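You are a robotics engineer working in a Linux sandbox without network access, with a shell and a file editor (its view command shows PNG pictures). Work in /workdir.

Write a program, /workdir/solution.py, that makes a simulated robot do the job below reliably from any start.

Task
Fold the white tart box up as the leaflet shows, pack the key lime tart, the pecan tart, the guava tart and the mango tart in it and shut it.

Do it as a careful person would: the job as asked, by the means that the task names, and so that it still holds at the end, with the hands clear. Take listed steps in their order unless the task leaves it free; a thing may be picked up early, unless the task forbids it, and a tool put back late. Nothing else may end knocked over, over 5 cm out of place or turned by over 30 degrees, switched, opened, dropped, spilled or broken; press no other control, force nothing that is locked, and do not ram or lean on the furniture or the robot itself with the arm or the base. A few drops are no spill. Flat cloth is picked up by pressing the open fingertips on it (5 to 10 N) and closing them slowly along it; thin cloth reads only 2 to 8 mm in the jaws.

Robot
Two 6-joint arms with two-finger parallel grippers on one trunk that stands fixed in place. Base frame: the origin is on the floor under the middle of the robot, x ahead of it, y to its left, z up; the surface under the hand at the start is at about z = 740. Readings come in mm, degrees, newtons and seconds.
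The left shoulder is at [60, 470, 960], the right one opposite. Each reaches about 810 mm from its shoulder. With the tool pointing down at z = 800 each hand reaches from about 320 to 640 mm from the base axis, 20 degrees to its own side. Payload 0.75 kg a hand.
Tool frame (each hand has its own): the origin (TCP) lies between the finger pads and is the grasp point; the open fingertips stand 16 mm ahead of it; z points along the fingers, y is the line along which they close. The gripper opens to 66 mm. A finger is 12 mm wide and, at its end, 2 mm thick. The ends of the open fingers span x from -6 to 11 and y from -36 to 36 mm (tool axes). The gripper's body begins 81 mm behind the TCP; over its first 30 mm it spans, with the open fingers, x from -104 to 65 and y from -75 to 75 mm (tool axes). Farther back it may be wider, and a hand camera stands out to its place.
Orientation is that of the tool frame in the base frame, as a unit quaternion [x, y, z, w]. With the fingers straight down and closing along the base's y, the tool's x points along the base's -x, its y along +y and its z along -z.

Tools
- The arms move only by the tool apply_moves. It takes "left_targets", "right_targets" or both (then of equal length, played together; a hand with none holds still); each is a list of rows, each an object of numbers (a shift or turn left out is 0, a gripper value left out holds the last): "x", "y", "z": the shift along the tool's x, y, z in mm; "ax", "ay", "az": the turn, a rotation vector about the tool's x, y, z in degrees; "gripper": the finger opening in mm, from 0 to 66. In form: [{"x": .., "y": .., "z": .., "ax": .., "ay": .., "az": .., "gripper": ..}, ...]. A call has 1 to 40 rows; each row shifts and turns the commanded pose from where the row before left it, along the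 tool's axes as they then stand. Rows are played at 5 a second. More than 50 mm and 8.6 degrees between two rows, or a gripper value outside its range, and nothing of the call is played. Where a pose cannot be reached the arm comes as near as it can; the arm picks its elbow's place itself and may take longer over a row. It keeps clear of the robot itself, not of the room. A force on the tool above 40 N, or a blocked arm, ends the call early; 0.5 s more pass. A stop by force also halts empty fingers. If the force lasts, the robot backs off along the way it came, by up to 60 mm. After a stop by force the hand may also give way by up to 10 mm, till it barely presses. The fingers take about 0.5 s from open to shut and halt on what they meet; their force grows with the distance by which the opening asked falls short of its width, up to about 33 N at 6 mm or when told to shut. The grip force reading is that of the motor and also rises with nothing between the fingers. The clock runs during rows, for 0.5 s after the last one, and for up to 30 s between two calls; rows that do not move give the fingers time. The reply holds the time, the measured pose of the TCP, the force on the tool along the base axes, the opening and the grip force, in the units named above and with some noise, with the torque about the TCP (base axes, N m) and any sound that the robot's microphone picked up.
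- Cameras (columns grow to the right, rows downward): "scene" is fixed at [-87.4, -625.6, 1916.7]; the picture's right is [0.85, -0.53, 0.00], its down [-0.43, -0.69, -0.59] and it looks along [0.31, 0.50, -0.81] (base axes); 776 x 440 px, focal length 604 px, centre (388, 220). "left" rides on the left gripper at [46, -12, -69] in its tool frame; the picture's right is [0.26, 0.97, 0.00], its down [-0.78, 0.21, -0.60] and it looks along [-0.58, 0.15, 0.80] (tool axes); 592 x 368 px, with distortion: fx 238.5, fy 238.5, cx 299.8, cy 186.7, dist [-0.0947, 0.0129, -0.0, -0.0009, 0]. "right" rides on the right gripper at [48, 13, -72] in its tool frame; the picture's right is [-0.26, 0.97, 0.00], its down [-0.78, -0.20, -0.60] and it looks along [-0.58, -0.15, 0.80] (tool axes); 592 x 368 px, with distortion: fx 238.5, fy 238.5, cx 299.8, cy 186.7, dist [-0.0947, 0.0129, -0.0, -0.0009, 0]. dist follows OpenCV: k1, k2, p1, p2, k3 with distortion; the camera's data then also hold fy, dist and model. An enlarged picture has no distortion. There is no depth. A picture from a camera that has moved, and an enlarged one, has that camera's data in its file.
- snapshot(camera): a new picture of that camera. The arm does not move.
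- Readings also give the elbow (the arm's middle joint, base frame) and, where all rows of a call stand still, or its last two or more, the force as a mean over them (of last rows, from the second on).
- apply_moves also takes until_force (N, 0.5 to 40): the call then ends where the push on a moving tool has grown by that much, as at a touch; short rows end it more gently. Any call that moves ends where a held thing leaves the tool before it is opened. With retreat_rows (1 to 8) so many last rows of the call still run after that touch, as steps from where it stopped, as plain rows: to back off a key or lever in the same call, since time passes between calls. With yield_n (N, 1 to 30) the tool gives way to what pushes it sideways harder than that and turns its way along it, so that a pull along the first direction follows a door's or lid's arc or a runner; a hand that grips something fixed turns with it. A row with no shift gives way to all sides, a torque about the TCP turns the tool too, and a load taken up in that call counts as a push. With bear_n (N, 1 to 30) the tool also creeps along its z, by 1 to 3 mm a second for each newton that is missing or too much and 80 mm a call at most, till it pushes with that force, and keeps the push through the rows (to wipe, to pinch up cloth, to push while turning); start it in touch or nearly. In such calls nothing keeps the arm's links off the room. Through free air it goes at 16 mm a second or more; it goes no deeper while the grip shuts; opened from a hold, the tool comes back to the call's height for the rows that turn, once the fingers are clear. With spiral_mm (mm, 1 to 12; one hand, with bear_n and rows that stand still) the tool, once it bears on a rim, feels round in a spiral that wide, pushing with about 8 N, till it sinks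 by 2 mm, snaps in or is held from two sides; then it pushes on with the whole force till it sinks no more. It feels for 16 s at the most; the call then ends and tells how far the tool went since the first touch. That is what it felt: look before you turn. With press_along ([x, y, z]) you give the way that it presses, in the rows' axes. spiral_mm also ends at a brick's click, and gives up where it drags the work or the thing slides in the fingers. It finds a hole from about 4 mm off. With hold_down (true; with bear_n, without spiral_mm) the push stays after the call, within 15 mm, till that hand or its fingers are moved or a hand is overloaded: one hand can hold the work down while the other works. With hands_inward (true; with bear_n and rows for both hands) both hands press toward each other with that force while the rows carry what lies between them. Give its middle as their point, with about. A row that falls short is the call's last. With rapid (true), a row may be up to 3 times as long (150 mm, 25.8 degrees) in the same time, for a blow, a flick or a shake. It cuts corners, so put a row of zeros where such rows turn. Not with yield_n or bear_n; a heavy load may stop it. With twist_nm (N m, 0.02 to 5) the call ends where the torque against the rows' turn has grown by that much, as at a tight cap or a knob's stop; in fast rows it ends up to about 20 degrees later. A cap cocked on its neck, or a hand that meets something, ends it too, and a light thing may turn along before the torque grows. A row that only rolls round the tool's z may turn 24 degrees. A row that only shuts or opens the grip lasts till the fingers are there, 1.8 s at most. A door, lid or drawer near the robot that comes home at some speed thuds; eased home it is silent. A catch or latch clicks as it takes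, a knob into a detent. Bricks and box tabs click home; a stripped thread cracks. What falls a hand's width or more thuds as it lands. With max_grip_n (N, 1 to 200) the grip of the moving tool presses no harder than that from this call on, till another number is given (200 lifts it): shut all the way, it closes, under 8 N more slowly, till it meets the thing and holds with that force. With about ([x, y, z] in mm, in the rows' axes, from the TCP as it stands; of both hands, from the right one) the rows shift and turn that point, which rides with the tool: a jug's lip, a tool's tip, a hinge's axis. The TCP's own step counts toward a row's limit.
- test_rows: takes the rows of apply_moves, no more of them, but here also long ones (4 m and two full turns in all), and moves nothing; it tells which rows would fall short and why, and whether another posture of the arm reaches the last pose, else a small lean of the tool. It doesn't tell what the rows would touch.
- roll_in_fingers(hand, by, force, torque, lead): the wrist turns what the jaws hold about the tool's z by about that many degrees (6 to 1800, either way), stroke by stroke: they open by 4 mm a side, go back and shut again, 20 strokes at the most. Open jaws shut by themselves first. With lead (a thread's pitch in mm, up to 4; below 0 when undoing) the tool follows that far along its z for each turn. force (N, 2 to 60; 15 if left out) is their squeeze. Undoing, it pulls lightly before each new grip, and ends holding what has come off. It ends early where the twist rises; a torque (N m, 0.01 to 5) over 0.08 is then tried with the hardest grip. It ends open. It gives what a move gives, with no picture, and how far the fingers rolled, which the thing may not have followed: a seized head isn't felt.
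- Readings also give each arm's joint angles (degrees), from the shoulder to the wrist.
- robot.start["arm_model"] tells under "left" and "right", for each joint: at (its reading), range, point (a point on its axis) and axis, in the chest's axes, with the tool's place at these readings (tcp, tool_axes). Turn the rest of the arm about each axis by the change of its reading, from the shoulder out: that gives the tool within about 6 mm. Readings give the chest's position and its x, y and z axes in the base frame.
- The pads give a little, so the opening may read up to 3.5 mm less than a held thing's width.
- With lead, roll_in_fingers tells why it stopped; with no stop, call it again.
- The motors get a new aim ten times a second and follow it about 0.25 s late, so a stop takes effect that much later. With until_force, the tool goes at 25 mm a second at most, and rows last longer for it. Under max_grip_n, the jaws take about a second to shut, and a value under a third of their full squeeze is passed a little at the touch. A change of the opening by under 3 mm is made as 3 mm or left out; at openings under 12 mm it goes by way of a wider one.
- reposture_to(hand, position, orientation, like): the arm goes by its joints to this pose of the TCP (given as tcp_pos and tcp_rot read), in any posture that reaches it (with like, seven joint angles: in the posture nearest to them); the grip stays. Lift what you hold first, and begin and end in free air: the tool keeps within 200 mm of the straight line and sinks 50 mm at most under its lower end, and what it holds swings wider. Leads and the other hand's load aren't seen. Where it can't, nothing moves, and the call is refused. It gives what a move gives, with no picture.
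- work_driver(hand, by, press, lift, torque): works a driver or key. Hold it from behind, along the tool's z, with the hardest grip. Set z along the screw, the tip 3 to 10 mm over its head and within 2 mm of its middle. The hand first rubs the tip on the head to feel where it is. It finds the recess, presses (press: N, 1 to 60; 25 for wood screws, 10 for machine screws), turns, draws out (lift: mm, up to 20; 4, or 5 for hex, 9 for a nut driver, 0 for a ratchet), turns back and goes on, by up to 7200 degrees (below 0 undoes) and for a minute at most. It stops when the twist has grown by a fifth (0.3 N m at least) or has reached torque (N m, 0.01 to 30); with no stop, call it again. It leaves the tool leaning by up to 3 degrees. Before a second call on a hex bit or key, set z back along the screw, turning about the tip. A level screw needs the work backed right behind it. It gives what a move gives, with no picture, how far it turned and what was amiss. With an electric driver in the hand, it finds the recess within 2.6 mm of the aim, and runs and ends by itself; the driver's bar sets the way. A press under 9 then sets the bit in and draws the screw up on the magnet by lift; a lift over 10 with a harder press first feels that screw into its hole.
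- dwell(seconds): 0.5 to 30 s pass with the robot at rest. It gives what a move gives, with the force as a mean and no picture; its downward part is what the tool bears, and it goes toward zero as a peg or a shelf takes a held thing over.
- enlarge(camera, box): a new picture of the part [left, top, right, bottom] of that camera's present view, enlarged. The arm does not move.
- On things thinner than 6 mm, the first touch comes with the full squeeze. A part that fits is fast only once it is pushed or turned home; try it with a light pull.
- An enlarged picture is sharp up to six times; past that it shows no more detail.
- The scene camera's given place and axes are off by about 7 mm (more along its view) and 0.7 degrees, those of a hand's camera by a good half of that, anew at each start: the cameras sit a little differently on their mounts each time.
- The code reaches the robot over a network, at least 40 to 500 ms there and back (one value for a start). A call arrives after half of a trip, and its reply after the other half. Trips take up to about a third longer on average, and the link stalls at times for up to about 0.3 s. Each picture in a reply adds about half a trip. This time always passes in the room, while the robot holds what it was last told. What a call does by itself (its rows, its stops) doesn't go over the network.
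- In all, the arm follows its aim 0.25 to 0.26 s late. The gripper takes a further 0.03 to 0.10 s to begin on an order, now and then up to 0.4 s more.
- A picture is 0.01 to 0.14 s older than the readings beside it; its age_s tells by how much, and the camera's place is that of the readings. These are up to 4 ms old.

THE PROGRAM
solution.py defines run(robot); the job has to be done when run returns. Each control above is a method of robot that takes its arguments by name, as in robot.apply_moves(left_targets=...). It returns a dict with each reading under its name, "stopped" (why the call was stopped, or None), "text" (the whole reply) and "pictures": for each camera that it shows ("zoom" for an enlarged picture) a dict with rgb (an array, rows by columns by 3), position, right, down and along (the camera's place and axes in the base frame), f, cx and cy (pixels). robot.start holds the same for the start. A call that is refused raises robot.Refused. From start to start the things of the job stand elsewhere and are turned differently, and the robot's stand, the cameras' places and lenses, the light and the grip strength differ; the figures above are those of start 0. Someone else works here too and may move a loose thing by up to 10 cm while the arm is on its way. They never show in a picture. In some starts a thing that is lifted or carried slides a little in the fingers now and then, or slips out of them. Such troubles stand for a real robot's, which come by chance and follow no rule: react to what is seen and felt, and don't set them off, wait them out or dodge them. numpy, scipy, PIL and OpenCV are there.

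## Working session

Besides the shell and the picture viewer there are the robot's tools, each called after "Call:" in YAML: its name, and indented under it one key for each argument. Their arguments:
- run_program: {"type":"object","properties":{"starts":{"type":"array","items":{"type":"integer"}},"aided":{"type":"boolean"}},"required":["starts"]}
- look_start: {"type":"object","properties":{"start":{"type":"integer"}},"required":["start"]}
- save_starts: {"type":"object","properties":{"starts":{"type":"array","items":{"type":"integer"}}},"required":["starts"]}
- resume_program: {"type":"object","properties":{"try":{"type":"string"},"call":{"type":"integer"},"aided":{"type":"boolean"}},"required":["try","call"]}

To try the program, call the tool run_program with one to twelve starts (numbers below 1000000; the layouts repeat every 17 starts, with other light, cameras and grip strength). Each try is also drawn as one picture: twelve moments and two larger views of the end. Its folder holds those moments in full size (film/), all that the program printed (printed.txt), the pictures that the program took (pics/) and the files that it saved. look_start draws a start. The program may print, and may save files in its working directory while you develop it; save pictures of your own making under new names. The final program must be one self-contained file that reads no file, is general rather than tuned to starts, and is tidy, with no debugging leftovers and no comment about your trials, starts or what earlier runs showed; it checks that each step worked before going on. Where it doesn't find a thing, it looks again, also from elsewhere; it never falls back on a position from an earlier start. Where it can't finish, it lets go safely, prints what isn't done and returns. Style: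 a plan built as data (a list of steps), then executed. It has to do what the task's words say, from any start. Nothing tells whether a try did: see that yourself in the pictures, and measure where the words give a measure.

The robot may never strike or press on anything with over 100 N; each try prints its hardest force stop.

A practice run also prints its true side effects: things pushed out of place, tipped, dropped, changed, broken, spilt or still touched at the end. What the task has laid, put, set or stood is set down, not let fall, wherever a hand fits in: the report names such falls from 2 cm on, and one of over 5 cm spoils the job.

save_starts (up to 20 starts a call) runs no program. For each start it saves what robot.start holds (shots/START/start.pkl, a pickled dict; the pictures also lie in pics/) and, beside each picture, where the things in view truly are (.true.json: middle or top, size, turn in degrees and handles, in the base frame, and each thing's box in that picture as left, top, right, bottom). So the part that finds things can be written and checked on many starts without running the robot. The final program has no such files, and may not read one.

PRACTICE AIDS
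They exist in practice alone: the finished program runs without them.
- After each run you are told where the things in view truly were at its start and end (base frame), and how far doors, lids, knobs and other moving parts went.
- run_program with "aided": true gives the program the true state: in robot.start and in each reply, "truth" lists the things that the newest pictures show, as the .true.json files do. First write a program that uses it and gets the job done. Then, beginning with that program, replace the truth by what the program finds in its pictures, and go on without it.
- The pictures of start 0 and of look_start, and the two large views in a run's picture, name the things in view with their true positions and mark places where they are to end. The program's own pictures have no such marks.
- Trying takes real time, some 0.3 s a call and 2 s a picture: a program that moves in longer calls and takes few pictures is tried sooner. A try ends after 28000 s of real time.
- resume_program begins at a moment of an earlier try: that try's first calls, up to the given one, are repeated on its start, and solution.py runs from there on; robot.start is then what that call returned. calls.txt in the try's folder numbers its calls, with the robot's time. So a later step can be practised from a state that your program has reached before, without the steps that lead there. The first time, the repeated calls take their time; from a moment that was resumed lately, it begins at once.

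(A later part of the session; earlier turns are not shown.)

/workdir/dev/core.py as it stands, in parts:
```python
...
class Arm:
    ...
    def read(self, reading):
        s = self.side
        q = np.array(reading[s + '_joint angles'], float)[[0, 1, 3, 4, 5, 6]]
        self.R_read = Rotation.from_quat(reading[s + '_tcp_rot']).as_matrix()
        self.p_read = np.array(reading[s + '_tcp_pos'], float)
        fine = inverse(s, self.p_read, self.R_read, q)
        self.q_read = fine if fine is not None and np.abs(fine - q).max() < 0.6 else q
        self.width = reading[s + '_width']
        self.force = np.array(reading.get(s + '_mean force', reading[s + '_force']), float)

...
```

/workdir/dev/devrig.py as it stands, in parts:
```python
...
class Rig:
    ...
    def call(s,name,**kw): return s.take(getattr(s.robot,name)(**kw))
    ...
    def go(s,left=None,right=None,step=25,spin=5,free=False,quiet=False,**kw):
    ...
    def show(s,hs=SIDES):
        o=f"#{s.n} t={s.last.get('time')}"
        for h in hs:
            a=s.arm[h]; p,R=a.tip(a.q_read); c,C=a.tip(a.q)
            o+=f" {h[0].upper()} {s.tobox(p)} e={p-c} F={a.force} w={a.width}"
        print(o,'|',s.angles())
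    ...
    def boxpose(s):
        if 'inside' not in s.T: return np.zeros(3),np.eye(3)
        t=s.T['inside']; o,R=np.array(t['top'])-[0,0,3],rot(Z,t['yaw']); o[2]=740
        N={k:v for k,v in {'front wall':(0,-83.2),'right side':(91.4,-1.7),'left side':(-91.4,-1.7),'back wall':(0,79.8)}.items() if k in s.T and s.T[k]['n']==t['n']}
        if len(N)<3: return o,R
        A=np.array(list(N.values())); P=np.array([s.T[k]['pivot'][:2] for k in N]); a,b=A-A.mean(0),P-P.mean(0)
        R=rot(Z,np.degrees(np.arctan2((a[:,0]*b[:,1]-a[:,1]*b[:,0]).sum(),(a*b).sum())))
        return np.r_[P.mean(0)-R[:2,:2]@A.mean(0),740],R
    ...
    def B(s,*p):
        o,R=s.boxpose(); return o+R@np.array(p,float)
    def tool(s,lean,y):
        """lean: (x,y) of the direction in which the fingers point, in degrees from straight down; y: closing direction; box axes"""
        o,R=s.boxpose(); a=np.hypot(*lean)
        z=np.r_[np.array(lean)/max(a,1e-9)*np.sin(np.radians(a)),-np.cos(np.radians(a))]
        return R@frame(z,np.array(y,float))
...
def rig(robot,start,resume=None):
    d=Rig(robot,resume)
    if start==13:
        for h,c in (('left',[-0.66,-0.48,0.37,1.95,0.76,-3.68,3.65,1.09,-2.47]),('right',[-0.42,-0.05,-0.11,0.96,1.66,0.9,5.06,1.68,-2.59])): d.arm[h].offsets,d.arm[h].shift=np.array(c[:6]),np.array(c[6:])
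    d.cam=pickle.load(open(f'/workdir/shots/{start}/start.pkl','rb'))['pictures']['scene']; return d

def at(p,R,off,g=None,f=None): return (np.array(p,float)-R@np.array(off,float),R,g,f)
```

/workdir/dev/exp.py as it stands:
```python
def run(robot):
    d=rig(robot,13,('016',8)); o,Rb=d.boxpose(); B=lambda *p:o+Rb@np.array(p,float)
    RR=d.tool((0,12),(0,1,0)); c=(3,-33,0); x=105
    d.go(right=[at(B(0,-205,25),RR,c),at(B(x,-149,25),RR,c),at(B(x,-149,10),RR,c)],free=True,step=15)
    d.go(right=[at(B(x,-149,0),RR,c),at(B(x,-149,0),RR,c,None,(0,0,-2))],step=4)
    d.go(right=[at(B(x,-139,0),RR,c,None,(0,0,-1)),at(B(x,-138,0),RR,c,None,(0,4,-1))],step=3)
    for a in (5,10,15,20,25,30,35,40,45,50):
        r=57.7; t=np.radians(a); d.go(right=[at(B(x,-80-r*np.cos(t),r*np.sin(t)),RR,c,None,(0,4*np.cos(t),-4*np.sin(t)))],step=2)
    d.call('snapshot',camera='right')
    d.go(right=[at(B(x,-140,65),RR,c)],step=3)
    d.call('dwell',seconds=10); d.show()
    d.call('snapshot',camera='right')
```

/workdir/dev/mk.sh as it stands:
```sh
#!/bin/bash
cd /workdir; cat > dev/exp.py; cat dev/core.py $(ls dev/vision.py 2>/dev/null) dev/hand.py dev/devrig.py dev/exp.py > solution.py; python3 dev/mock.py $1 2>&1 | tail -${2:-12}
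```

Call:
resume_program:
  try: "016_start13"
  call: 8
  aided: true

```text
start 13: the program ran to its end; ended at 56 s after 17 calls; force stops 0; side effects: tart box is still touched; picture: runs/018_start13/film.png
truly, at the start (base frame, mm): white tart box middle [410.0, 72.0, 741.0], turned -7.0 degrees; key lime tart middle [544.0, -239.0, 754.0], turned 113.0 degrees; white tart box inside top [410.0, 74.0, 743.0], turned -7.0 degrees; pecan tart middle [511.0, -164.0, 754.0], turned 138.0 degrees; guava tart middle [469.0, -272.0, 754.0], turned 163.0 degrees; mango tart middle [436.0, -196.0, 754.0], turned -172.0 degrees; small baking tin middle [490.0, -218.0, 744.0], turned 113.0 degrees; white tart box left side middle [292.0, 87.0, 741.0], turned to 0.0 degrees (shut 90.0, open 0.0); white tart box left front ear middle [279.0, -20.0, 741.0], turned to -0.0 degrees (shut 90.0, open 0.0); white tart box left back ear middle [306.0, 194.0, 741.0], turned to 0.0 degrees (shut 90.0, open 0.0); white tart box inner wall middle [389.0, -94.0, 741.0], turned to -0.0 degrees (shut 90.0, open 0.0); white tart box front wall middle [396.0, -35.0, 741.0], turned to -0.0 degrees (shut 90.0, open 0.0); white tart box wall top middle [392.0, -65.0, 741.0], turned to -0.0 degrees (shut 90.0, open 0.0); white tart box back wall middle [423.0, 180.0, 741.0], turned to -0.0 degrees (shut 90.0, open 0.0); white tart box left lid wing middle [330.0, 299.0, 741.0], turned to 0.0 degrees (shut 90.0, open 0.0); white tart box right front ear middle [513.0, -49.0, 741.0], turned to -0.0 degrees (shut 90.0, open 0.0)
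truly, at the end (base frame, mm): white tart box middle [380.0, 89.0, 741.0], turned -6.0 degrees; key lime tart middle [544.0, -239.0, 754.0], turned 113.0 degrees; white tart box inside top [381.0, 90.0, 743.0], turned -6.0 degrees; pecan tart middle [511.0, -164.0, 754.0], turned 138.0 degrees; guava tart middle [469.0, -272.0, 754.0], turned 163.0 degrees; mango tart middle [436.0, -196.0, 754.0], turned -172.0 degrees; white tart box back wall middle [391.0, 196.0, 742.0], turned to 0.0 degrees (shut 90.0, open 0.0); white tart box right front ear middle [487.0, -30.0, 742.0], turned to -0.0 degrees (shut 90.0, open 0.0); white tart box left side middle [263.0, 100.0, 742.0], turned to 0.0 degrees (shut 90.0, open 0.0); white tart box right side middle [498.0, 77.0, 742.0], turned to 0.0 degrees (shut 90.0, open 0.0); white tart box left back ear middle [274.0, 207.0, 742.0], turned to 0.0 degrees (shut 90.0, open 0.0); white tart box right back ear middle [508.0, 184.0, 742.0], turned to 0.0 degrees (shut 90.0, open 0.0); white tart box front wall middle [370.0, -19.0, 742.0], turned to -0.0 degrees (shut 90.0, open 0.0); white tart box wall top middle [367.0, -49.0, 742.0], turned to 0.0 degrees (shut 90.0, open 0.0); white tart box inner wall middle [364.0, -78.0, 742.0], turned to 0.0 degrees (shut 90.0, open 0.0); white tart box lid middle [401.0, 299.0, 742.0], turned to -0.0 degrees (shut 90.0, open 0.0)
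truly, parts that move: white tart box left side turns from 90 (shut) to 0 (open) degrees: 0 at the start, 0 to 0 on the way, 0 at the end; white tart box left front ear turns from 90 (shut) to 0 (open) degrees: -0 at the start, -0 to -0 on the way, 0 at the end; white tart box left back ear turns from 90 (shut) to 0 (open) degrees: 0 at the start, 0 to 0 on the way, 0 at the end; white tart box inner wall turns from 90 (shut) to 0 (open) degrees: -0 at the start, -0 to -0 on the way, 0 at the end; white tart box front wall turns from 90 (shut) to 0 (open) degrees: -0 at the start, -0 to -0 on the way, -0 at the end; white tart box wall top turns from 90 (shut) to 0 (open) degrees: -0 at the start, -0 to -0 on the way, 0 at the end; white tart box back wall turns from 90 (shut) to 0 (open) degrees: -0 at the start, -0 to -0 on the way, 0 at the end; white tart box left lid wing turns from 90 (shut) to 0 (open) degrees: 0 at the start, 0 to 0 on the way, 0 at the end
#9 t=22.1 R [ 108.5 -117.8   12.6] e=[ 0.4 -1.3 -4.3] F=[-9.5 -7.4  2. ] w=65.9 | box 379,90,0 -5 t0 
#10 t=23.8 R [ 108.3 -118.4    5.5] e=[ 0.7 -1.9 -1.4] F=[-3.8 -3.8  7.4] w=65.9 | box 379,90,0 -5 t0 
#11 t=25.7 R [103.2 -96.1  10.7] e=[-3.6  9.3  3.8] F=[-9.7 -9.3  2.5] w=65.9 | box 380,90,0 -5 t0 
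#12 t=27.2 R [104.2 -91.7  20.8] e=[-2.  12.8  8.9] F=[ 7.7  9.4 -4.2] w=65.9 | box 380,90,0 -5 t0 
#13 t=28.7 R [102.5 -93.   21.8] e=[-3.9 11.   5. ] F=[ 1.   1.1 -4.3] w=65.9 | box 380,90,0 -5 t0 
#14 t=30.2 R [102.1 -92.9  25.3] e=[-4.4 10.   3.5] F=[ 0.5  0.1 -4.2] w=65.9 | box 380,90,0 -5 t0 
#15 t=31.7 R [101.2 -92.5  28.3] e=[-5.4  9.1  1.7] F=[-1.2 -1.1 -4.1] w=65.9 | box 380,90,0 -5 t0 
#16 t=33.2 R [102.3 -89.9  36.3] e=[-4.3  9.6  5.1] F=[-4.5 -6.4 -1.4] w=65.9 | box 380,90,0 -5 t0 
#17 t=34.7 R [101.6 -89.8  36.4] e=[-5.1  7.2  0.7] F=[-10.4 -11.9   1.2] w=65.9 | box 380,89,0 -5 t0 
#18 t=36.2 R [101.  -87.4  39.9] e=[-5.8  6.9 -0.1] F=[-11.  -11.8   0.8] w=65.9 | box 380,89,0 -5 t0 
#19 t=37.7 R [101.7 -84.8  42. ] e=[-5.1  6.4 -2. ] F=[-10.9 -12.1   0.2] w=65.9 | box 380,89,0 -5 t0 
#20 t=39.2 R [101.2 -81.5  45.9] e=[-5.7  6.1 -1.8] F=[-11.  -12.8   0.5] w=65.9 | box 380,89,0 -5 t0 
#21 t=40.7 R [102.4 -78.   48.6] e=[-4.7  5.2 -2.5] F=[-10.6 -12.    1.1] w=65.9 | box 380,89,0 -5 t0 
#23 t=44.3 R [ 109.  -103.6   74.4] e=[1.4 1.9 2.6] F=[11.9 12.1 -1.9] w=65.9 | box 380,89,0 -5 t0 
#24 t=55.2 L [ 0.9 40.4  9. ] e=[ 3.7 -3.   3. ] F=[-3.8  4.5 23.7] w=65.9 R [ 108.1 -104.3   76.7] e=[1.4 1.4 4.9] F=[ 9.1  9.3 -1.7] w=65.9 | box 380,89,0 -6 t0
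```

```bash
cd /workdir; sed -i "s/        self.width = reading\[s + '_width'\]/        self.width, self.moment = reading[s + '_width'], np.array(reading[s + '_moment'], float)/" dev/core.py; dev/mk.sh <<'E'
def run(robot):
    d=rig(robot,13,('016',10)); o,Rb=d.boxpose(); B=lambda *p:o+Rb@np.array(p,float)
    RR=d.tool((0,5),(0,1,0)); c=(3,-33,0)
    d.go(right=[at(B(0,-192,9),RR,c,None,(0,4,0))],step=2)
    d.go(right=[at(B(0,-200,7),RR,c)],step=2)
    RR=d.tool((0,35),(0,1,0))
    d.go(right=[at(B(0,-205,10),RR,c)],step=10,free=True)
    d.go(right=[at(B(0,-205,0),RR,c),at(B(0,-205,0),RR,c,None,(0,0,-2))],step=4)
    d.go(right=[at(B(0,-175,0),RR,c,None,(0,0,-1))],step=4)
    d.call('snapshot',camera='right')
    def arc(a,r,lean): t=np.radians(a); return at(B(0,-83.2-r*np.cos(t)-2*np.sin(t),r*np.sin(t)),d.tool((0,lean),(0,1,0)),c)
    for a in (15,25,35,45):
        d.go(right=[arc(a,80,40)],step=6)
    d.call('snapshot',camera='right')
    d.go(right=[arc(a,80,40) for a in (35,25,15,5)],step=6)
    d.call('snapshot',camera='right')
    d.call('dwell',seconds=10); d.show()
E
```

```text
mock ok 18 s
```

Call:
resume_program:
  try: "016_start13"
  call: 10
  aided: true

```text
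start 13: the program ran to its end; ended at 55 s after 14 calls; force stops 0; side effects: tart box is still touched; picture: runs/019_start13/film.png
truly, at the start (base frame, mm): white tart box middle [410.0, 72.0, 741.0], turned -7.0 degrees; key lime tart middle [544.0, -239.0, 754.0], turned 113.0 degrees; white tart box inside top [410.0, 74.0, 743.0], turned -7.0 degrees; pecan tart middle [511.0, -164.0, 754.0], turned 138.0 degrees; guava tart middle [469.0, -272.0, 754.0], turned 163.0 degrees; mango tart middle [436.0, -196.0, 754.0], turned -172.0 degrees; small baking tin middle [490.0, -218.0, 744.0], turned 113.0 degrees; white tart box left side middle [292.0, 87.0, 741.0], turned to 0.0 degrees (shut 90.0, open 0.0); white tart box left front ear middle [279.0, -20.0, 741.0], turned to -0.0 degrees (shut 90.0, open 0.0); white tart box left back ear middle [306.0, 194.0, 741.0], turned to 0.0 degrees (shut 90.0, open 0.0); white tart box inner wall middle [389.0, -94.0, 741.0], turned to -0.0 degrees (shut 90.0, open 0.0); white tart box front wall middle [396.0, -35.0, 741.0], turned to -0.0 degrees (shut 90.0, open 0.0); white tart box wall top middle [392.0, -65.0, 741.0], turned to -0.0 degrees (shut 90.0, open 0.0); white tart box back wall middle [423.0, 180.0, 741.0], turned to -0.0 degrees (shut 90.0, open 0.0); white tart box left lid wing middle [330.0, 299.0, 741.0], turned to 0.0 degrees (shut 90.0, open 0.0); white tart box right front ear middle [513.0, -49.0, 741.0], turned to -0.0 degrees (shut 90.0, open 0.0)
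truly, at the end (base frame, mm): white tart box middle [381.0, 89.0, 741.0], turned -5.0 degrees; key lime tart middle [544.0, -239.0, 754.0], turned 113.0 degrees; white tart box inside top [381.0, 91.0, 743.0], turned -5.0 degrees; pecan tart middle [511.0, -164.0, 754.0], turned 138.0 degrees; guava tart middle [469.0, -272.0, 754.0], turned 163.0 degrees; mango tart middle [436.0, -196.0, 754.0], turned -172.0 degrees; white tart box inner wall middle [366.0, -74.0, 767.0], turned to 1.4 degrees (shut 90.0, open 0.0); white tart box wall top middle [369.0, -46.0, 757.0], turned to 1.4 degrees (shut 90.0, open 0.0); white tart box front wall middle [371.0, -18.0, 749.0], turned to 16.0 degrees (shut 90.0, open 0.0); white tart box back wall middle [391.0, 197.0, 741.0], turned to 0.0 degrees (shut 90.0, open 0.0); white tart box left side middle [263.0, 100.0, 742.0], turned to 0.0 degrees (shut 90.0, open 0.0); white tart box right front ear middle [489.0, -29.0, 742.0], turned to 0.0 degrees (shut 90.0, open 0.0); white tart box left front ear middle [254.0, -7.0, 742.0], turned to 0.0 degrees (shut 90.0, open 0.0); white tart box right side middle [499.0, 78.0, 742.0], turned to 0.0 degrees (shut 90.0, open 0.0); white tart box left back ear middle [273.0, 207.0, 742.0], turned to 0.0 degrees (shut 90.0, open 0.0); white tart box right back ear middle [508.0, 185.0, 742.0], turned to 0.0 degrees (shut 90.0, open 0.0)
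truly, parts that move: white tart box left side turns from 90 (shut) to 0 (open) degrees: 0 at the start, 0 to 0 on the way, 0 at the end; white tart box left front ear turns from 90 (shut) to 0 (open) degrees: -0 at the start, -0 to -0 on the way, 0 at the end; white tart box left back ear turns from 90 (shut) to 0 (open) degrees: 0 at the start, 0 to 0 on the way, 0 at the end; white tart box inner wall turns from 90 (shut) to 0 (open) degrees: -0 at the start, -0 to 7.5 on the way, 1.4 at the end; white tart box front wall turns from 90 (shut) to 0 (open) degrees: -0 at the start, -0 to 37.3 on the way, 16 at the end; white tart box wall top turns from 90 (shut) to 0 (open) degrees: -0 at the start, -0 to 8.6 on the way, 1.4 at the end; white tart box back wall turns from 90 (shut) to 0 (open) degrees: -0 at the start, -0 to -0 on the way, 0 at the end; white tart box left lid wing turns from 90 (shut) to 0 (open) degrees: 0 at the start, 0 to 0 on the way, 0 at the end
#11 t=23.7 R [   1.8 -158.5    9.7] e=[ 0.   0.7 -2.1] F=[ 2.7  0.7 -5.1] w=65.9 | box 380,90,0 -5 t0 iw=1.0 fw=3.1 wt=1.3
#12 t=25.5 R [   3.9 -164.8   10.5] e=[2.8 1.9 0.6] F=[ 6.2  7.4 -3.5] w=65.9 | box 380,90,0 -5 t0 iw=1.1 fw=0.5 wt=1.3
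#13 t=27.9 R [   3.4 -175.2   29. ] e=[2.5 2.1 0.1] F=[ 5.6  4.4 -5.2] w=65.9 | box 380,90,0 -5 t0 iw=1.1 fw=0.5 wt=1.3
#14 t=29.7 R [   3.5 -175.7   18.9] e=[ 2.6  1.6 -0.1] F=[-0.8  0.1  3.8] w=65.9 | box 380,90,0 -5 t0 iw=1.1 fw=0.5 wt=1.3
#15 t=32.2 R [   3.6 -149.6   18.3] e=[ 2.  -2.3 -0.6] F=[-4.4 -8.1  6.2] w=65.9 | box 380,90,0 -5 t0 iw=2.7 fw=6.3 wt=3.2
#17 t=34.6 R [   2.6 -138.4   39.4] e=[ 1.  -3.2 -2.5] F=[ 6.3  5.  -6. ] w=65.9 | box 380,90,0 -5 t0 iw=6.7 fw=14.2 wt=7.6
#18 t=36.1 R [   1.4 -134.3   51.6] e=[-0.2 -3.4 -3.4] F=[-1.6 -3.2 -4.6] w=65.9 | box 380,90,0 -5 t0 iw=7.5 fw=20.1 wt=8.6
#19 t=37.9 R [   1.5 -127.2   63.4] e=[-0.  -3.3 -3.7] F=[ 1.4 -1.5 -4.4] w=65.9 | box 381,90,0 -5 t0 iw=7.4 fw=27.4 wt=8.6
#20 t=39.5 R [   1.6 -118.1   74.1] e=[ 0.2 -2.9 -3.7] F=[-2.1 -3.  -4.6] w=65.9 | box 381,90,0 -5 t0 iw=6.4 fw=36.9 wt=7.8
#22 t=43.3 R [   1.3 -137.2   27.8] e=[ 0.5 -0.3 -0.4] F=[1.  1.  2.3] w=65.9 | box 381,90,0 -5 t0 iw=1.4 fw=16.0 wt=1.4
#24 t=54.9 L [ 0.6 40.3  9. ] e=[ 3.9 -2.7  3. ] F=[-4.1  4.8 23.7] w=65.9 R [   0.3 -139.    24.7] e=[-0.4 -2.5 -3.4] F=[0.1 0.2 2.2] w=65.9 | box 381,89,0 -5 t0 iw=1.4 fw=16.0 wt=1.4
```

```bash
cd /workdir; dev/mk.sh <<'E'
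def run(robot):
    d=rig(robot,13,('019',20)); o,Rb=d.boxpose(); B=lambda *p:o+Rb@np.array(p,float)
    RR=d.tool((0,48),(0,1,0)); c=(3,-33,0)
    d.go(right=[at(B(0,-205,25),RR,c),at(B(0,-205,12),RR,(3,0,0),0)],step=15)
    def arc(a,r): t=np.radians(a); return at(B(0,-83.2-r*np.cos(t)-2*np.sin(t),r*np.sin(t)),RR,(3,0,0))
    d.go(right=[at(B(0,-160,12),RR,(3,0,0))],step=10)
    for top in (70,90,110,130):
        d.go(right=[arc(a,50) for a in range(top-50,top+1,10)],step=8)
        d.go(right=[arc(a,50) for a in range(top-10,top-51,-10)],step=8)
        if top==110:
            d.call('snapshot',camera='right');d.call('dwell',seconds=20); d.show()
    d.call('snapshot',camera='scene')
    d.call('dwell',seconds=30); d.show()
E
```

```text
mock ok 29 s
```

Call:
resume_program:
  try: "019_start13"
  call: 20
  aided: true

```text
start 13: the program ran to its end; ended at 123 s after 14 calls; force stops 1, the hardest at 42 N; side effects: tart box is still touched; picture: runs/020_start13/film.png
truly, at the start (base frame, mm): white tart box middle [410.0, 72.0, 741.0], turned -7.0 degrees; key lime tart middle [544.0, -239.0, 754.0], turned 113.0 degrees; white tart box inside top [410.0, 74.0, 743.0], turned -7.0 degrees; pecan tart middle [511.0, -164.0, 754.0], turned 138.0 degrees; guava tart middle [469.0, -272.0, 754.0], turned 163.0 degrees; mango tart middle [436.0, -196.0, 754.0], turned -172.0 degrees; small baking tin middle [490.0, -218.0, 744.0], turned 113.0 degrees; white tart box left side middle [292.0, 87.0, 741.0], turned to 0.0 degrees (shut 90.0, open 0.0); white tart box left front ear middle [279.0, -20.0, 741.0], turned to -0.0 degrees (shut 90.0, open 0.0); white tart box left back ear middle [306.0, 194.0, 741.0], turned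 to 0.0 degrees (shut 90.0, open 0.0); white tart box inner wall middle [389.0, -94.0, 741.0], turned to -0.0 degrees (shut 90.0, open 0.0); white tart box front wall middle [396.0, -35.0, 741.0], turned to -0.0 degrees (shut 90.0, open 0.0); white tart box wall top middle [392.0, -65.0, 741.0], turned to -0.0 degrees (shut 90.0, open 0.0); white tart box back wall middle [423.0, 180.0, 741.0], turned to -0.0 degrees (shut 90.0, open 0.0); white tart box left lid wing middle [330.0, 299.0, 741.0], turned to 0.0 degrees (shut 90.0, open 0.0); white tart box right front ear middle [513.0, -49.0, 741.0], turned to -0.0 degrees (shut 90.0, open 0.0)
truly, at the end (base frame, mm): white tart box middle [389.0, 164.0, 742.0], turned -2.0 degrees; key lime tart middle [544.0, -239.0, 754.0], turned 113.0 degrees; white tart box inside top [389.0, 165.0, 743.0], turned -2.0 degrees; pecan tart middle [511.0, -164.0, 754.0], turned 138.0 degrees; guava tart middle [469.0, -272.0, 754.0], turned 163.0 degrees; mango tart middle [436.0, -196.0, 754.0], turned -172.0 degrees; white tart box inner wall middle [384.0, -1.0, 763.0], turned to 0.9 degrees (shut 90.0, open 0.0); white tart box wall top middle [385.0, 27.0, 755.0], turned to 0.8 degrees (shut 90.0, open 0.0); white tart box front wall middle [386.0, 56.0, 748.0], turned to 13.8 degrees (shut 90.0, open 0.0); white tart box right side middle [507.0, 160.0, 742.0], turned to 0.1 degrees (shut 90.0, open 0.0); white tart box left side middle [271.0, 168.0, 742.0], turned to 0.1 degrees (shut 90.0, open 0.0); white tart box back wall middle [393.0, 272.0, 742.0], turned to -0.0 degrees (shut 90.0, open 0.0); white tart box right front ear middle [504.0, 53.0, 742.0], turned to 0.1 degrees (shut 90.0, open 0.0); white tart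 box left front ear middle [268.0, 60.0, 742.0], turned to 0.0 degrees (shut 90.0, open 0.0); white tart box right back ear middle [511.0, 267.0, 742.0], turned to 0.2 degrees (shut 90.0, open 0.0); white tart box left back ear middle [275.0, 275.0, 742.0], turned to 0.2 degrees (shut 90.0, open 0.0)
truly, parts that move: white tart box left side turns from 90 (shut) to 0 (open) degrees: 0 at the start, 0 to 0.1 on the way, 0.1 at the end; white tart box left front ear turns from 90 (shut) to 0 (open) degrees: -0 at the start, -0 to -0 on the way, 0 at the end; white tart box left back ear turns from 90 (shut) to 0 (open) degrees: 0 at the start, 0 to 0.2 on the way, 0.2 at the end; white tart box inner wall turns from 90 (shut) to 0 (open) degrees: -0 at the start, -0 to 7.5 on the way, 0.9 at the end; white tart box front wall turns from 90 (shut) to 0 (open) degrees: -0 at the start, -0 to 36.9 on the way, 13.8 at the end; white tart box wall top turns from 90 (shut) to 0 (open) degrees: -0 at the start, -0 to 8.6 on the way, 0.8 at the end; white tart box back wall turns from 90 (shut) to 0 (open) degrees: -0 at the start, -0 to 0.1 on the way, -0 at the end; white tart box left lid wing turns from 90 (shut) to 0 (open) degrees: 0 at the start, 0 to 0 on the way, 0 at the end
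#21 t=42.1 R [   3.9 -205.3   12.3] e=[ 0.5 -0.6  0.3] F=[0.1 0.2 3.3] w=0.0 | box 381,90,0 -5 t0 iw=1.3 fw=14.9 wt=1.3
#22 t=44.0 R [   3.3 -183.3    4.7] e=[  9.8 -18.9  -7.3] F=[ -7.2 -29.8   9.6] w=0.0 | box 385,94,0 -3 t0 iw=1.0 fw=11.4 wt=1.1
STOP stopped in row 3 (left hand): the force on the tool passed its limit at 42 N (the readings are from after the stop); the commanded pose is now the measured one
#23 t=45.4 R [  -1.3 -185.9    5.1] e=[0. 0. 0.] F=[ 2.2  2.2 -1.9] w=0.0 | box 388,101,0 -1 t0 iw=1.1 fw=13.2 wt=1.1
#24 t=50.0 R [  -6.9 -177.5   22. ] e=[ 0.  -1.4  4.9] F=[-0.7  0.   1.7] w=0.0 | box 387,135,1 -2 t0 iw=2.4 fw=19.0 wt=2.5
#25 t=53.6 R [  -7.4 -161.1   54.8] e=[-0.2 -3.1  4.8] F=[-3.9 -7.5  3. ] w=0.0 | box 389,162,1 -2 t0 iw=5.3 fw=34.0 wt=6.1
#26 t=56.5 R [  -8.6 -197.4   38.1] e=[ 2.  -0.5  5.9] F=[0.5 1.6 2.7] w=0.0 | box 389,164,1 -2 t0 iw=0.9 fw=13.8 wt=0.8
#27 t=60.1 R [  -8.4 -143.5   52.7] e=[-1.  -1.2  5.7] F=[-3.8 -6.9  1.9] w=0.0 | box 389,164,1 -2 t0 iw=0.9 fw=13.8 wt=0.8
#28 t=63.0 R [ -10.2 -184.8   48.8] e=[-0.4 -0.6  5.5] F=[ 5.7  6.4 -4.1] w=0.0 | box 389,164,1 -2 t0 iw=0.9 fw=13.8 wt=0.8
#30 t=84.5 L [  0.7 -29.7   9.8] e=[7.6 2.2 3.8] F=[-0.2  0.3  0.6] w=65.9 R [ -10.4 -185.3   52.2] e=[-0.6 -1.2  8.9] F=[ 2.9  3.3 -3.6] w=0.0 | box 389,164,1 -2 t0 iw=0.9 fw=13.8 wt=0.8
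#31 t=88.0 R [  -6.9 -128.6   43.5] e=[-0.4 -1.6  5.2] F=[-4.1 -6.3  2.7] w=0.0 | box 389,164,1 -2 t0 iw=0.9 fw=13.8 wt=0.8
#32 t=91.0 R [  -7.3 -168.1   55. ] e=[ 1.6 -0.1  5.8] F=[ 5.4  5.9 -4.3] w=0.0 | box 389,164,1 -2 t0 iw=0.9 fw=13.8 wt=0.8
#34 t=122.4 L [  0.7 -29.8   9.7] e=[7.6 2.1 3.7] F=[-0.1  0.3  0.9] w=65.9 R [  -7.3 -168.9   59.7] e=[ 1.6 -0.8 10.4] F=[ 2.8  3.  -3.1] w=0.0 | box 389,164,1 -2 t0 iw=0.9 fw=13.8 wt=0.8
```

```bash
cd /workdir; dev/mk.sh <<'E'
def run(robot):
    d=rig(robot,13,('019',20)); o,Rb=d.boxpose(); B=lambda *p:o+Rb@np.array(p,float)
    RR=d.tool((0,45),(0,1,0)); c=(3,-33,0)
    def arc(a,r,c=(3,0,0)): t=np.radians(a); return at(B(0,-83.2-r*np.cos(t)-2*np.sin(t),r*np.sin(t)),RR,c)
    d.go(right=[arc(55,80,c),arc(65,80,c)],step=8)
    d.go(right=[arc(45,80,c),arc(35,125,c),at(B(0,-200,30),RR,(3,0,0),0)],step=10)
    d.go(right=[at(B(0,-150,20),RR,(3,0,0))],step=10)
    for top in (90,110,130):
        d.go(right=[arc(a,50) for a in range(top-50,top+1,10)],step=8)
        d.go(right=[arc(a,50) for a in range(top-10,top-51,-10)],step=8)
        if top==110:
            d.call('snapshot',camera='right');d.call('dwell',seconds=20); d.show()
    d.call('snapshot',camera='scene')
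E
```

```text
mock ok 26 s
```

Call:
resume_program:
  try: "019_start13"
  call: 20
  aided: true

```text
start 13: the program ran to its end; ended at 89 s after 12 calls; force stops 0; side effects: tart box is still touched; tart box front is still touched; picture: runs/021_start13/film.png
truly, at the start (base frame, mm): white tart box middle [410.0, 72.0, 741.0], turned -7.0 degrees; key lime tart middle [544.0, -239.0, 754.0], turned 113.0 degrees; white tart box inside top [410.0, 74.0, 743.0], turned -7.0 degrees; pecan tart middle [511.0, -164.0, 754.0], turned 138.0 degrees; guava tart middle [469.0, -272.0, 754.0], turned 163.0 degrees; mango tart middle [436.0, -196.0, 754.0], turned -172.0 degrees; small baking tin middle [490.0, -218.0, 744.0], turned 113.0 degrees; white tart box left side middle [292.0, 87.0, 741.0], turned to 0.0 degrees (shut 90.0, open 0.0); white tart box left front ear middle [279.0, -20.0, 741.0], turned to -0.0 degrees (shut 90.0, open 0.0); white tart box left back ear middle [306.0, 194.0, 741.0], turned to 0.0 degrees (shut 90.0, open 0.0); white tart box inner wall middle [389.0, -94.0, 741.0], turned to -0.0 degrees (shut 90.0, open 0.0); white tart box front wall middle [396.0, -35.0, 741.0], turned to -0.0 degrees (shut 90.0, open 0.0); white tart box wall top middle [392.0, -65.0, 741.0], turned to -0.0 degrees (shut 90.0, open 0.0); white tart box back wall middle [423.0, 180.0, 741.0], turned to -0.0 degrees (shut 90.0, open 0.0); white tart box left lid wing middle [330.0, 299.0, 741.0], turned to 0.0 degrees (shut 90.0, open 0.0); white tart box right front ear middle [513.0, -49.0, 741.0], turned to -0.0 degrees (shut 90.0, open 0.0)
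truly, at the end (base frame, mm): white tart box middle [382.0, 89.0, 741.0], turned -5.0 degrees; key lime tart middle [544.0, -239.0, 754.0], turned 113.0 degrees; white tart box inside top [382.0, 90.0, 743.0], turned -5.0 degrees; pecan tart middle [511.0, -164.0, 754.0], turned 138.0 degrees; guava tart middle [469.0, -272.0, 754.0], turned 163.0 degrees; mango tart middle [436.0, -196.0, 754.0], turned -172.0 degrees; white tart box wall top middle [373.0, -3.0, 797.0], turned to 1.3 degrees (shut 90.0, open 0.0); white tart box inner wall middle [373.0, -7.0, 826.0], turned to 1.4 degrees (shut 90.0, open 0.0); white tart box front wall middle [374.0, 2.0, 768.0], turned to 79.4 degrees (shut 90.0, open 0.0); white tart box back wall middle [392.0, 196.0, 741.0], turned to 0.0 degrees (shut 90.0, open 0.0); white tart box left side middle [264.0, 100.0, 742.0], turned to 0.0 degrees (shut 90.0, open 0.0); white tart box right front ear middle [489.0, -30.0, 742.0], turned to 0.0 degrees (shut 90.0, open 0.0); white tart box right side middle [499.0, 77.0, 742.0], turned to 0.0 degrees (shut 90.0, open 0.0); white tart box left back ear middle [274.0, 207.0, 742.0], turned to 0.0 degrees (shut 90.0, open 0.0); white tart box right back ear middle [509.0, 184.0, 742.0], turned to 0.0 degrees (shut 90.0, open 0.0); white tart box left front ear middle [254.0, -7.0, 742.0], turned to 0.0 degrees (shut 90.0, open 0.0)
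truly, parts that move: white tart box left side turns from 90 (shut) to 0 (open) degrees: 0 at the start, 0 to 0 on the way, 0 at the end; white tart box left front ear turns from 90 (shut) to 0 (open) degrees: -0 at the start, -0 to -0 on the way, 0 at the end; white tart box left back ear turns from 90 (shut) to 0 (open) degrees: 0 at the start, 0 to 0 on the way, 0 at the end; white tart box inner wall turns from 90 (shut) to 0 (open) degrees: -0 at the start, -0 to 6.4 on the way, 1.4 at the end; white tart box front wall turns from 90 (shut) to 0 (open) degrees: -0 at the start, -0 to 126.8 on the way, 79.4 at the end; white tart box wall top turns from 90 (shut) to 0 (open) degrees: -0 at the start, -0 to 7.8 on the way, 1.3 at the end; white tart box back wall turns from 90 (shut) to 0 (open) degrees: -0 at the start, -0 to -0 on the way, 0 at the end; white tart box left lid wing turns from 90 (shut) to 0 (open) degrees: 0 at the start, 0 to 0 on the way, 0 at the end
#21 t=41.2 R [  2.3 -98.1  93.2] e=[-0.2 -2.6 -2.6] F=[-5.5 -7.3  0.4] w=65.9 | box 381,90,0 -5 t0 iw=5.2 fw=57.4 wt=6.4
#22 t=45.3 R [   2.9 -199.7   30.8] e=[0.3 0.1 0.8] F=[1.6 1.8 2.7] w=0.0 | box 381,89,0 -5 t0 iw=1.2 fw=25.2 wt=1.1
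#23 t=47.4 R [   2.9 -151.3   19.6] e=[ 0.2 -1.5 -0.4] F=[-4.9 -4.2  3.8] w=0.0 | box 381,89,0 -5 t0 iw=1.9 fw=36.2 wt=2.2
#24 t=51.1 R [  4.1 -87.2  48.5] e=[ 1.4 -2.3 -1.5] F=[-5.1 -9.2  3.3] w=0.0 | box 381,89,0 -5 t0 iw=1.4 fw=85.8 wt=1.4
#25 t=54.0 R [   2.8 -121.4   33.9] e=[0.7 0.9 1.7] F=[0.1 0.4 2. ] w=0.0 | box 381,89,0 -5 t0 iw=1.4 fw=54.7 wt=1.4
#26 t=57.5 R [  4.  -69.5  45.6] e=[ 1.6 -2.3 -1.4] F=[-5.1 -8.   3.9] w=0.0 | box 381,89,0 -5 t0 iw=1.4 fw=106.6 wt=1.4
#27 t=60.5 R [   3.4 -107.7   43.2] e=[ 1.3  1.4 -0.1] F=[ 5.4  6.2 -4.3] w=0.0 | box 381,89,0 -5 t0 iw=1.4 fw=63.6 wt=1.4
#29 t=81.9 L [ 0.7 40.2  9.2] e=[ 4.6 -3.4  3.2] F=[-2.9  3.4 23.1] w=65.9 R [   2.3 -108.6   46.5] e=[0.4 0.2 3.2] F=[ 2.9  3.1 -3.9] w=0.0 | box 382,89,0 -5 t0 iw=1.4 fw=63.8 wt=1.4
#30 t=85.5 R [  3.5 -51.1  42.3] e=[1.7 0.2 4. ] F=[-3.8 -7.   5.2] w=0.0 | box 382,89,0 -5 t0 iw=1.4 fw=126.8 wt=1.3
#31 t=88.4 R [  3.2 -92.5  48.9] e=[ 1.3  0.1 -0.3] F=[ 4.6  5.6 -4.5] w=0.0 | box 382,89,0 -5 t0 iw=1.4 fw=79.7 wt=1.3
```

```bash
cd /workdir; dev/mk.sh <<'E'
def run(robot):
    d=rig(robot,13,('021',24)); o,Rb=d.boxpose(); B=lambda *p:o+Rb@np.array(p,float)
    RR=d.tool((0,45),(0,1,0)); c=(3,-33,0)
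    def arc(a,r,c=(3,0,0)): t=np.radians(a); return at(B(0,-83.2-r*np.cos(t)-2*np.sin(t),r*np.sin(t)),RR,c)
    def clear():
        d.go(right=[at(B(0,-125,33),RR,(3,0,0)),at(B(0,-160,15),RR,(3,0,0)),at(B(0,-190,15),RR,(3,0,0))],step=8)
    clear()
    RL=d.tool((5,-30),(1,0,0))
    d.go(left=[(B(0,40,25),RL),(B(0,120,25),RL),(B(0,120,12),RL)],step=15)
    d.go(left=[(B(0,120,6),RL),(None,None,None,(0,0,-12))],step=4)
    for top in (110,130,150,165,175):
        d.go(right=[at(B(0,-130,25),RR,(3,0,0))]+[arc(a,45) for a in list(range(60,top,10))+[top]],step=10)
        d.go(right=[arc(a,45) for a in range(top-10,60,-10)],step=10,quiet=True); clear()
    d.call('snapshot',camera='scene')
    d.call('dwell',seconds=30); d.show()
E
```

```text
mock ok 59 s
```

Call:
resume_program:
  try: "021_start13"
  call: 24
  aided: true

```text
start 13: the program ran to its end; ended at 145 s after 20 calls; force stops 1, the hardest at 40 N; side effects: tart box back is still touched; picture: runs/022_start13/film.png
truly, at the start (base frame, mm): white tart box middle [410.0, 72.0, 741.0], turned -7.0 degrees; key lime tart middle [544.0, -239.0, 754.0], turned 113.0 degrees; white tart box inside top [410.0, 74.0, 743.0], turned -7.0 degrees; pecan tart middle [511.0, -164.0, 754.0], turned 138.0 degrees; guava tart middle [469.0, -272.0, 754.0], turned 163.0 degrees; mango tart middle [436.0, -196.0, 754.0], turned -172.0 degrees; small baking tin middle [490.0, -218.0, 744.0], turned 113.0 degrees; white tart box left side middle [292.0, 87.0, 741.0], turned to 0.0 degrees (shut 90.0, open 0.0); white tart box left front ear middle [279.0, -20.0, 741.0], turned to -0.0 degrees (shut 90.0, open 0.0); white tart box left back ear middle [306.0, 194.0, 741.0], turned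 to 0.0 degrees (shut 90.0, open 0.0); white tart box inner wall middle [389.0, -94.0, 741.0], turned to -0.0 degrees (shut 90.0, open 0.0); white tart box front wall middle [396.0, -35.0, 741.0], turned to -0.0 degrees (shut 90.0, open 0.0); white tart box wall top middle [392.0, -65.0, 741.0], turned to -0.0 degrees (shut 90.0, open 0.0); white tart box back wall middle [423.0, 180.0, 741.0], turned to -0.0 degrees (shut 90.0, open 0.0); white tart box left lid wing middle [330.0, 299.0, 741.0], turned to 0.0 degrees (shut 90.0, open 0.0); white tart box right front ear middle [513.0, -49.0, 741.0], turned to -0.0 degrees (shut 90.0, open 0.0)
truly, at the end (base frame, mm): white tart box middle [399.0, 103.0, 742.0], turned 0.0 degrees; key lime tart middle [544.0, -239.0, 754.0], turned 113.0 degrees; white tart box inside top [399.0, 105.0, 743.0], turned 0.0 degrees; pecan tart middle [511.0, -164.0, 754.0], turned 138.0 degrees; guava tart middle [469.0, -272.0, 754.0], turned 163.0 degrees; mango tart middle [436.0, -196.0, 754.0], turned -172.0 degrees; white tart box back wall middle [398.0, 212.0, 741.0], turned to -0.0 degrees (shut 90.0, open 0.0); white tart box lid middle [398.0, 315.0, 741.0], turned to 0.0 degrees (shut 90.0, open 0.0); white tart box left back ear middle [280.0, 211.0, 742.0], turned to 1.2 degrees (shut 90.0, open 0.0); white tart box right back ear middle [516.0, 211.0, 742.0], turned to 1.1 degrees (shut 90.0, open 0.0); white tart box wall top middle [399.0, 13.0, 797.0], turned to 1.3 degrees (shut 90.0, open 0.0); white tart box front wall middle [399.0, 18.0, 768.0], turned to 80.7 degrees (shut 90.0, open 0.0); white tart box inner wall middle [399.0, 9.0, 827.0], turned to 1.3 degrees (shut 90.0, open 0.0); white tart box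 left front ear middle [281.0, -4.0, 742.0], turned to 0.0 degrees (shut 90.0, open 0.0); white tart box left lid wing middle [290.0, 318.0, 742.0], turned to 0.0 degrees (shut 90.0, open 0.0); white tart box right lid wing middle [505.0, 318.0, 742.0], turned to 0.0 degrees (shut 90.0, open 0.0)
truly, parts that move: white tart box left side turns from 90 (shut) to 0 (open) degrees: 0 at the start, 0 to 0 on the way, 0 at the end; white tart box left front ear turns from 90 (shut) to 0 (open) degrees: -0 at the start, -0 to -0 on the way, 0 at the end; white tart box left back ear turns from 90 (shut) to 0 (open) degrees: 0 at the start, 0 to 1.2 on the way, 1.2 at the end; white tart box inner wall turns from 90 (shut) to 0 (open) degrees: -0 at the start, -0 to 6.4 on the way, 1.3 at the end; white tart box front wall turns from 90 (shut) to 0 (open) degrees: -0 at the start, -0 to 141.7 on the way, 80.7 at the end; white tart box wall top turns from 90 (shut) to 0 (open) degrees: -0 at the start, -0 to 7.8 on the way, 1.3 at the end; white tart box back wall turns from 90 (shut) to 0 (open) degrees: -0 at the start, -0 to 1.1 on the way, -0 at the end; white tart box left lid wing turns from 90 (shut) to 0 (open) degrees: 0 at the start, 0 to 0 on the way, 0 at the end
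#25 t=55.0 R [   3.  -188.3   15.9] e=[0.4 1.2 0.9] F=[ 4.9  4.  -5.5] w=0.0 | box 381,89,0 -5 t0 iw=1.4 fw=40.7 wt=1.4
#26 t=57.6 L [  1.3 118.5  12.9] e=[ 0.7 -1.8  0.9] F=[-6.2  2.   3.3] w=65.9 | box 381,90,1 -5 t0 iw=1.4 fw=40.6 wt=1.4
#27 t=59.3 L [  1.1 118.    8.6] e=[ 1.4 -2.2  2.6] F=[-10.1   7.8  27.7] w=65.9 | box 382,89,1 -5 t0 iw=1.4 fw=40.5 wt=1.4
#28 t=63.3 R [  2.4 -70.1  42.1] e=[ 0.4 -1.6 -0.2] F=[-4.4 -7.9  2.9] w=0.0 | box 382,89,1 -5 t0 lbe=1.2 iw=1.3 fw=106.5 wt=1.3 rbe=1.2
#30 t=68.5 R [   2.7 -187.4   15.9] e=[1.3 1.4 0.9] F=[ 5.   3.  -4.9] w=0.0 | box 382,89,1 -5 t0 lbe=1.2 iw=1.3 fw=51.7 wt=1.3 rbe=1.2 lid=0.3
#31 t=72.9 R [  3.7 -56.3  35.4] e=[ 1.7 -1.8  0.9] F=[-4.1 -8.6  4.6] w=0.0 | box 382,89,1 -5 t0 lbe=1.2 iw=1.3 fw=126.6 wt=1.3 rbe=1.2 lid=0.3
#33 t=78.5 R [   1.9 -188.3   15.6] e=[0.4 0.6 0.6] F=[ 4.5  3.9 -5.4] w=0.0 | box 382,89,1 -5 t0 lbe=1.2 iw=1.3 fw=63.0 wt=1.3 rbe=1.2 lid=0.3
#34 t=83.2 R [  2.5 -47.7  28. ] e=[ 2.4 -2.5  5.5] F=[-10.4 -20.1  14.4] w=0.0 | box 383,89,0 -5 t0 lbe=1.2 iw=1.3 fw=141.7 wt=1.3 rbe=1.2 lid=0.3
#36 t=89.2 R [   0.1 -189.2   14.9] e=[ 0.5  0.8 -0.1] F=[ 4.2  4.1 -5.8] w=0.0 | box 384,89,1 -5 t0 lbe=1.2 iw=1.3 fw=72.4 wt=1.3 rbe=1.2 lid=0.3
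STOP stopped in row 21 (right hand): the force on the tool passed its limit at 40 N (the readings are from after the stop); the commanded pose is now the measured one
#37 t=94.7 R [ -0.5 -49.2  27.9] e=[0. 0. 0.] F=[-1.1 -4.3  5.3] w=0.0 | box 394,95,0 -1 t0 lbe=1.2 iw=1.3 fw=141.1 wt=1.3 rbe=1.2
#39 t=101.1 R [ -17.2 -191.7   21.6] e=[2.  3.3 6.6] F=[ 4.8  5.  -4.7] w=0.0 | box 393,95,1 -2 t0 lbe=1.2 iw=1.3 fw=78.4 wt=1.3 rbe=1.2
#40 t=106.5 R [-11.4 -45.7  30.5] e=[ 6.6  6.6 26.5] F=[ -5.5 -12.8  16.4] w=0.0 | box 399,103,0 0 t0 lbe=1.2 iw=1.3 fw=141.7 wt=1.3 rbe=1.2
#42 t=113.2 R [ -30.5 -199.4   20.8] e=[1.4 3.9 5.8] F=[ 5.1  4.8 -5.4] w=0.0 | box 399,104,0 0 t0 lbe=1.2 iw=1.3 fw=80.7 wt=1.3 rbe=1.1
#44 t=144.8 L [ -0.8 107.9   9.4] e=[6.3 2.2 3.4] F=[-0.   1.   1.8] w=65.9 R [ -29.9 -200.4   25.7] e=[ 2.   2.9 10.7] F=[ 2.2  2.  -3.6] w=0.0 | box 399,103,1 0 t0 lbe=1.2 iw=1.3 fw=80.7 wt=1.3 rbe=1.1
```

```bash
cd /workdir; dev/mk.sh <<'E'
def run(robot):
    d=rig(robot,13,('022',28)); o,Rb=d.boxpose(); B=lambda *p:o+Rb@np.array(p,float)
    RR=d.tool((0,45),(0,1,0)); c=(3,-33,0)
    def arc(a,r,c=(3,0,0)): t=np.radians(a); return at(B(0,-83.2-r*np.cos(t)-2*np.sin(t),r*np.sin(t)),RR,c)
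    def clear(top):
        d.go(right=[arc(a,45) for a in range(top-10,60,-10)]+[at(B(0,-125,33),RR,(3,0,0)),at(B(0,-160,15),RR,(3,0,0)),at(B(0,-190,15),RR,(3,0,0))],step=10)
    def bend(top): d.go(right=[at(B(0,-130,25),RR,(3,0,0))]+[arc(a,45) for a in list(range(60,top,10))+[top]],step=10)
    def wait(t): d.call('dwell',seconds=t); d.show(['right'])
    wait(5); clear(110)
    bend(110); clear(110)
    bend(110); wait(15); clear(110)
    bend(110); wait(30); wait(30); clear(110)
    wait(30)
    bend(135); wait(15); clear(135)
    bend(135); wait(30); clear(135)
    wait(30)
E
```

```text
mock ok 43 s
```

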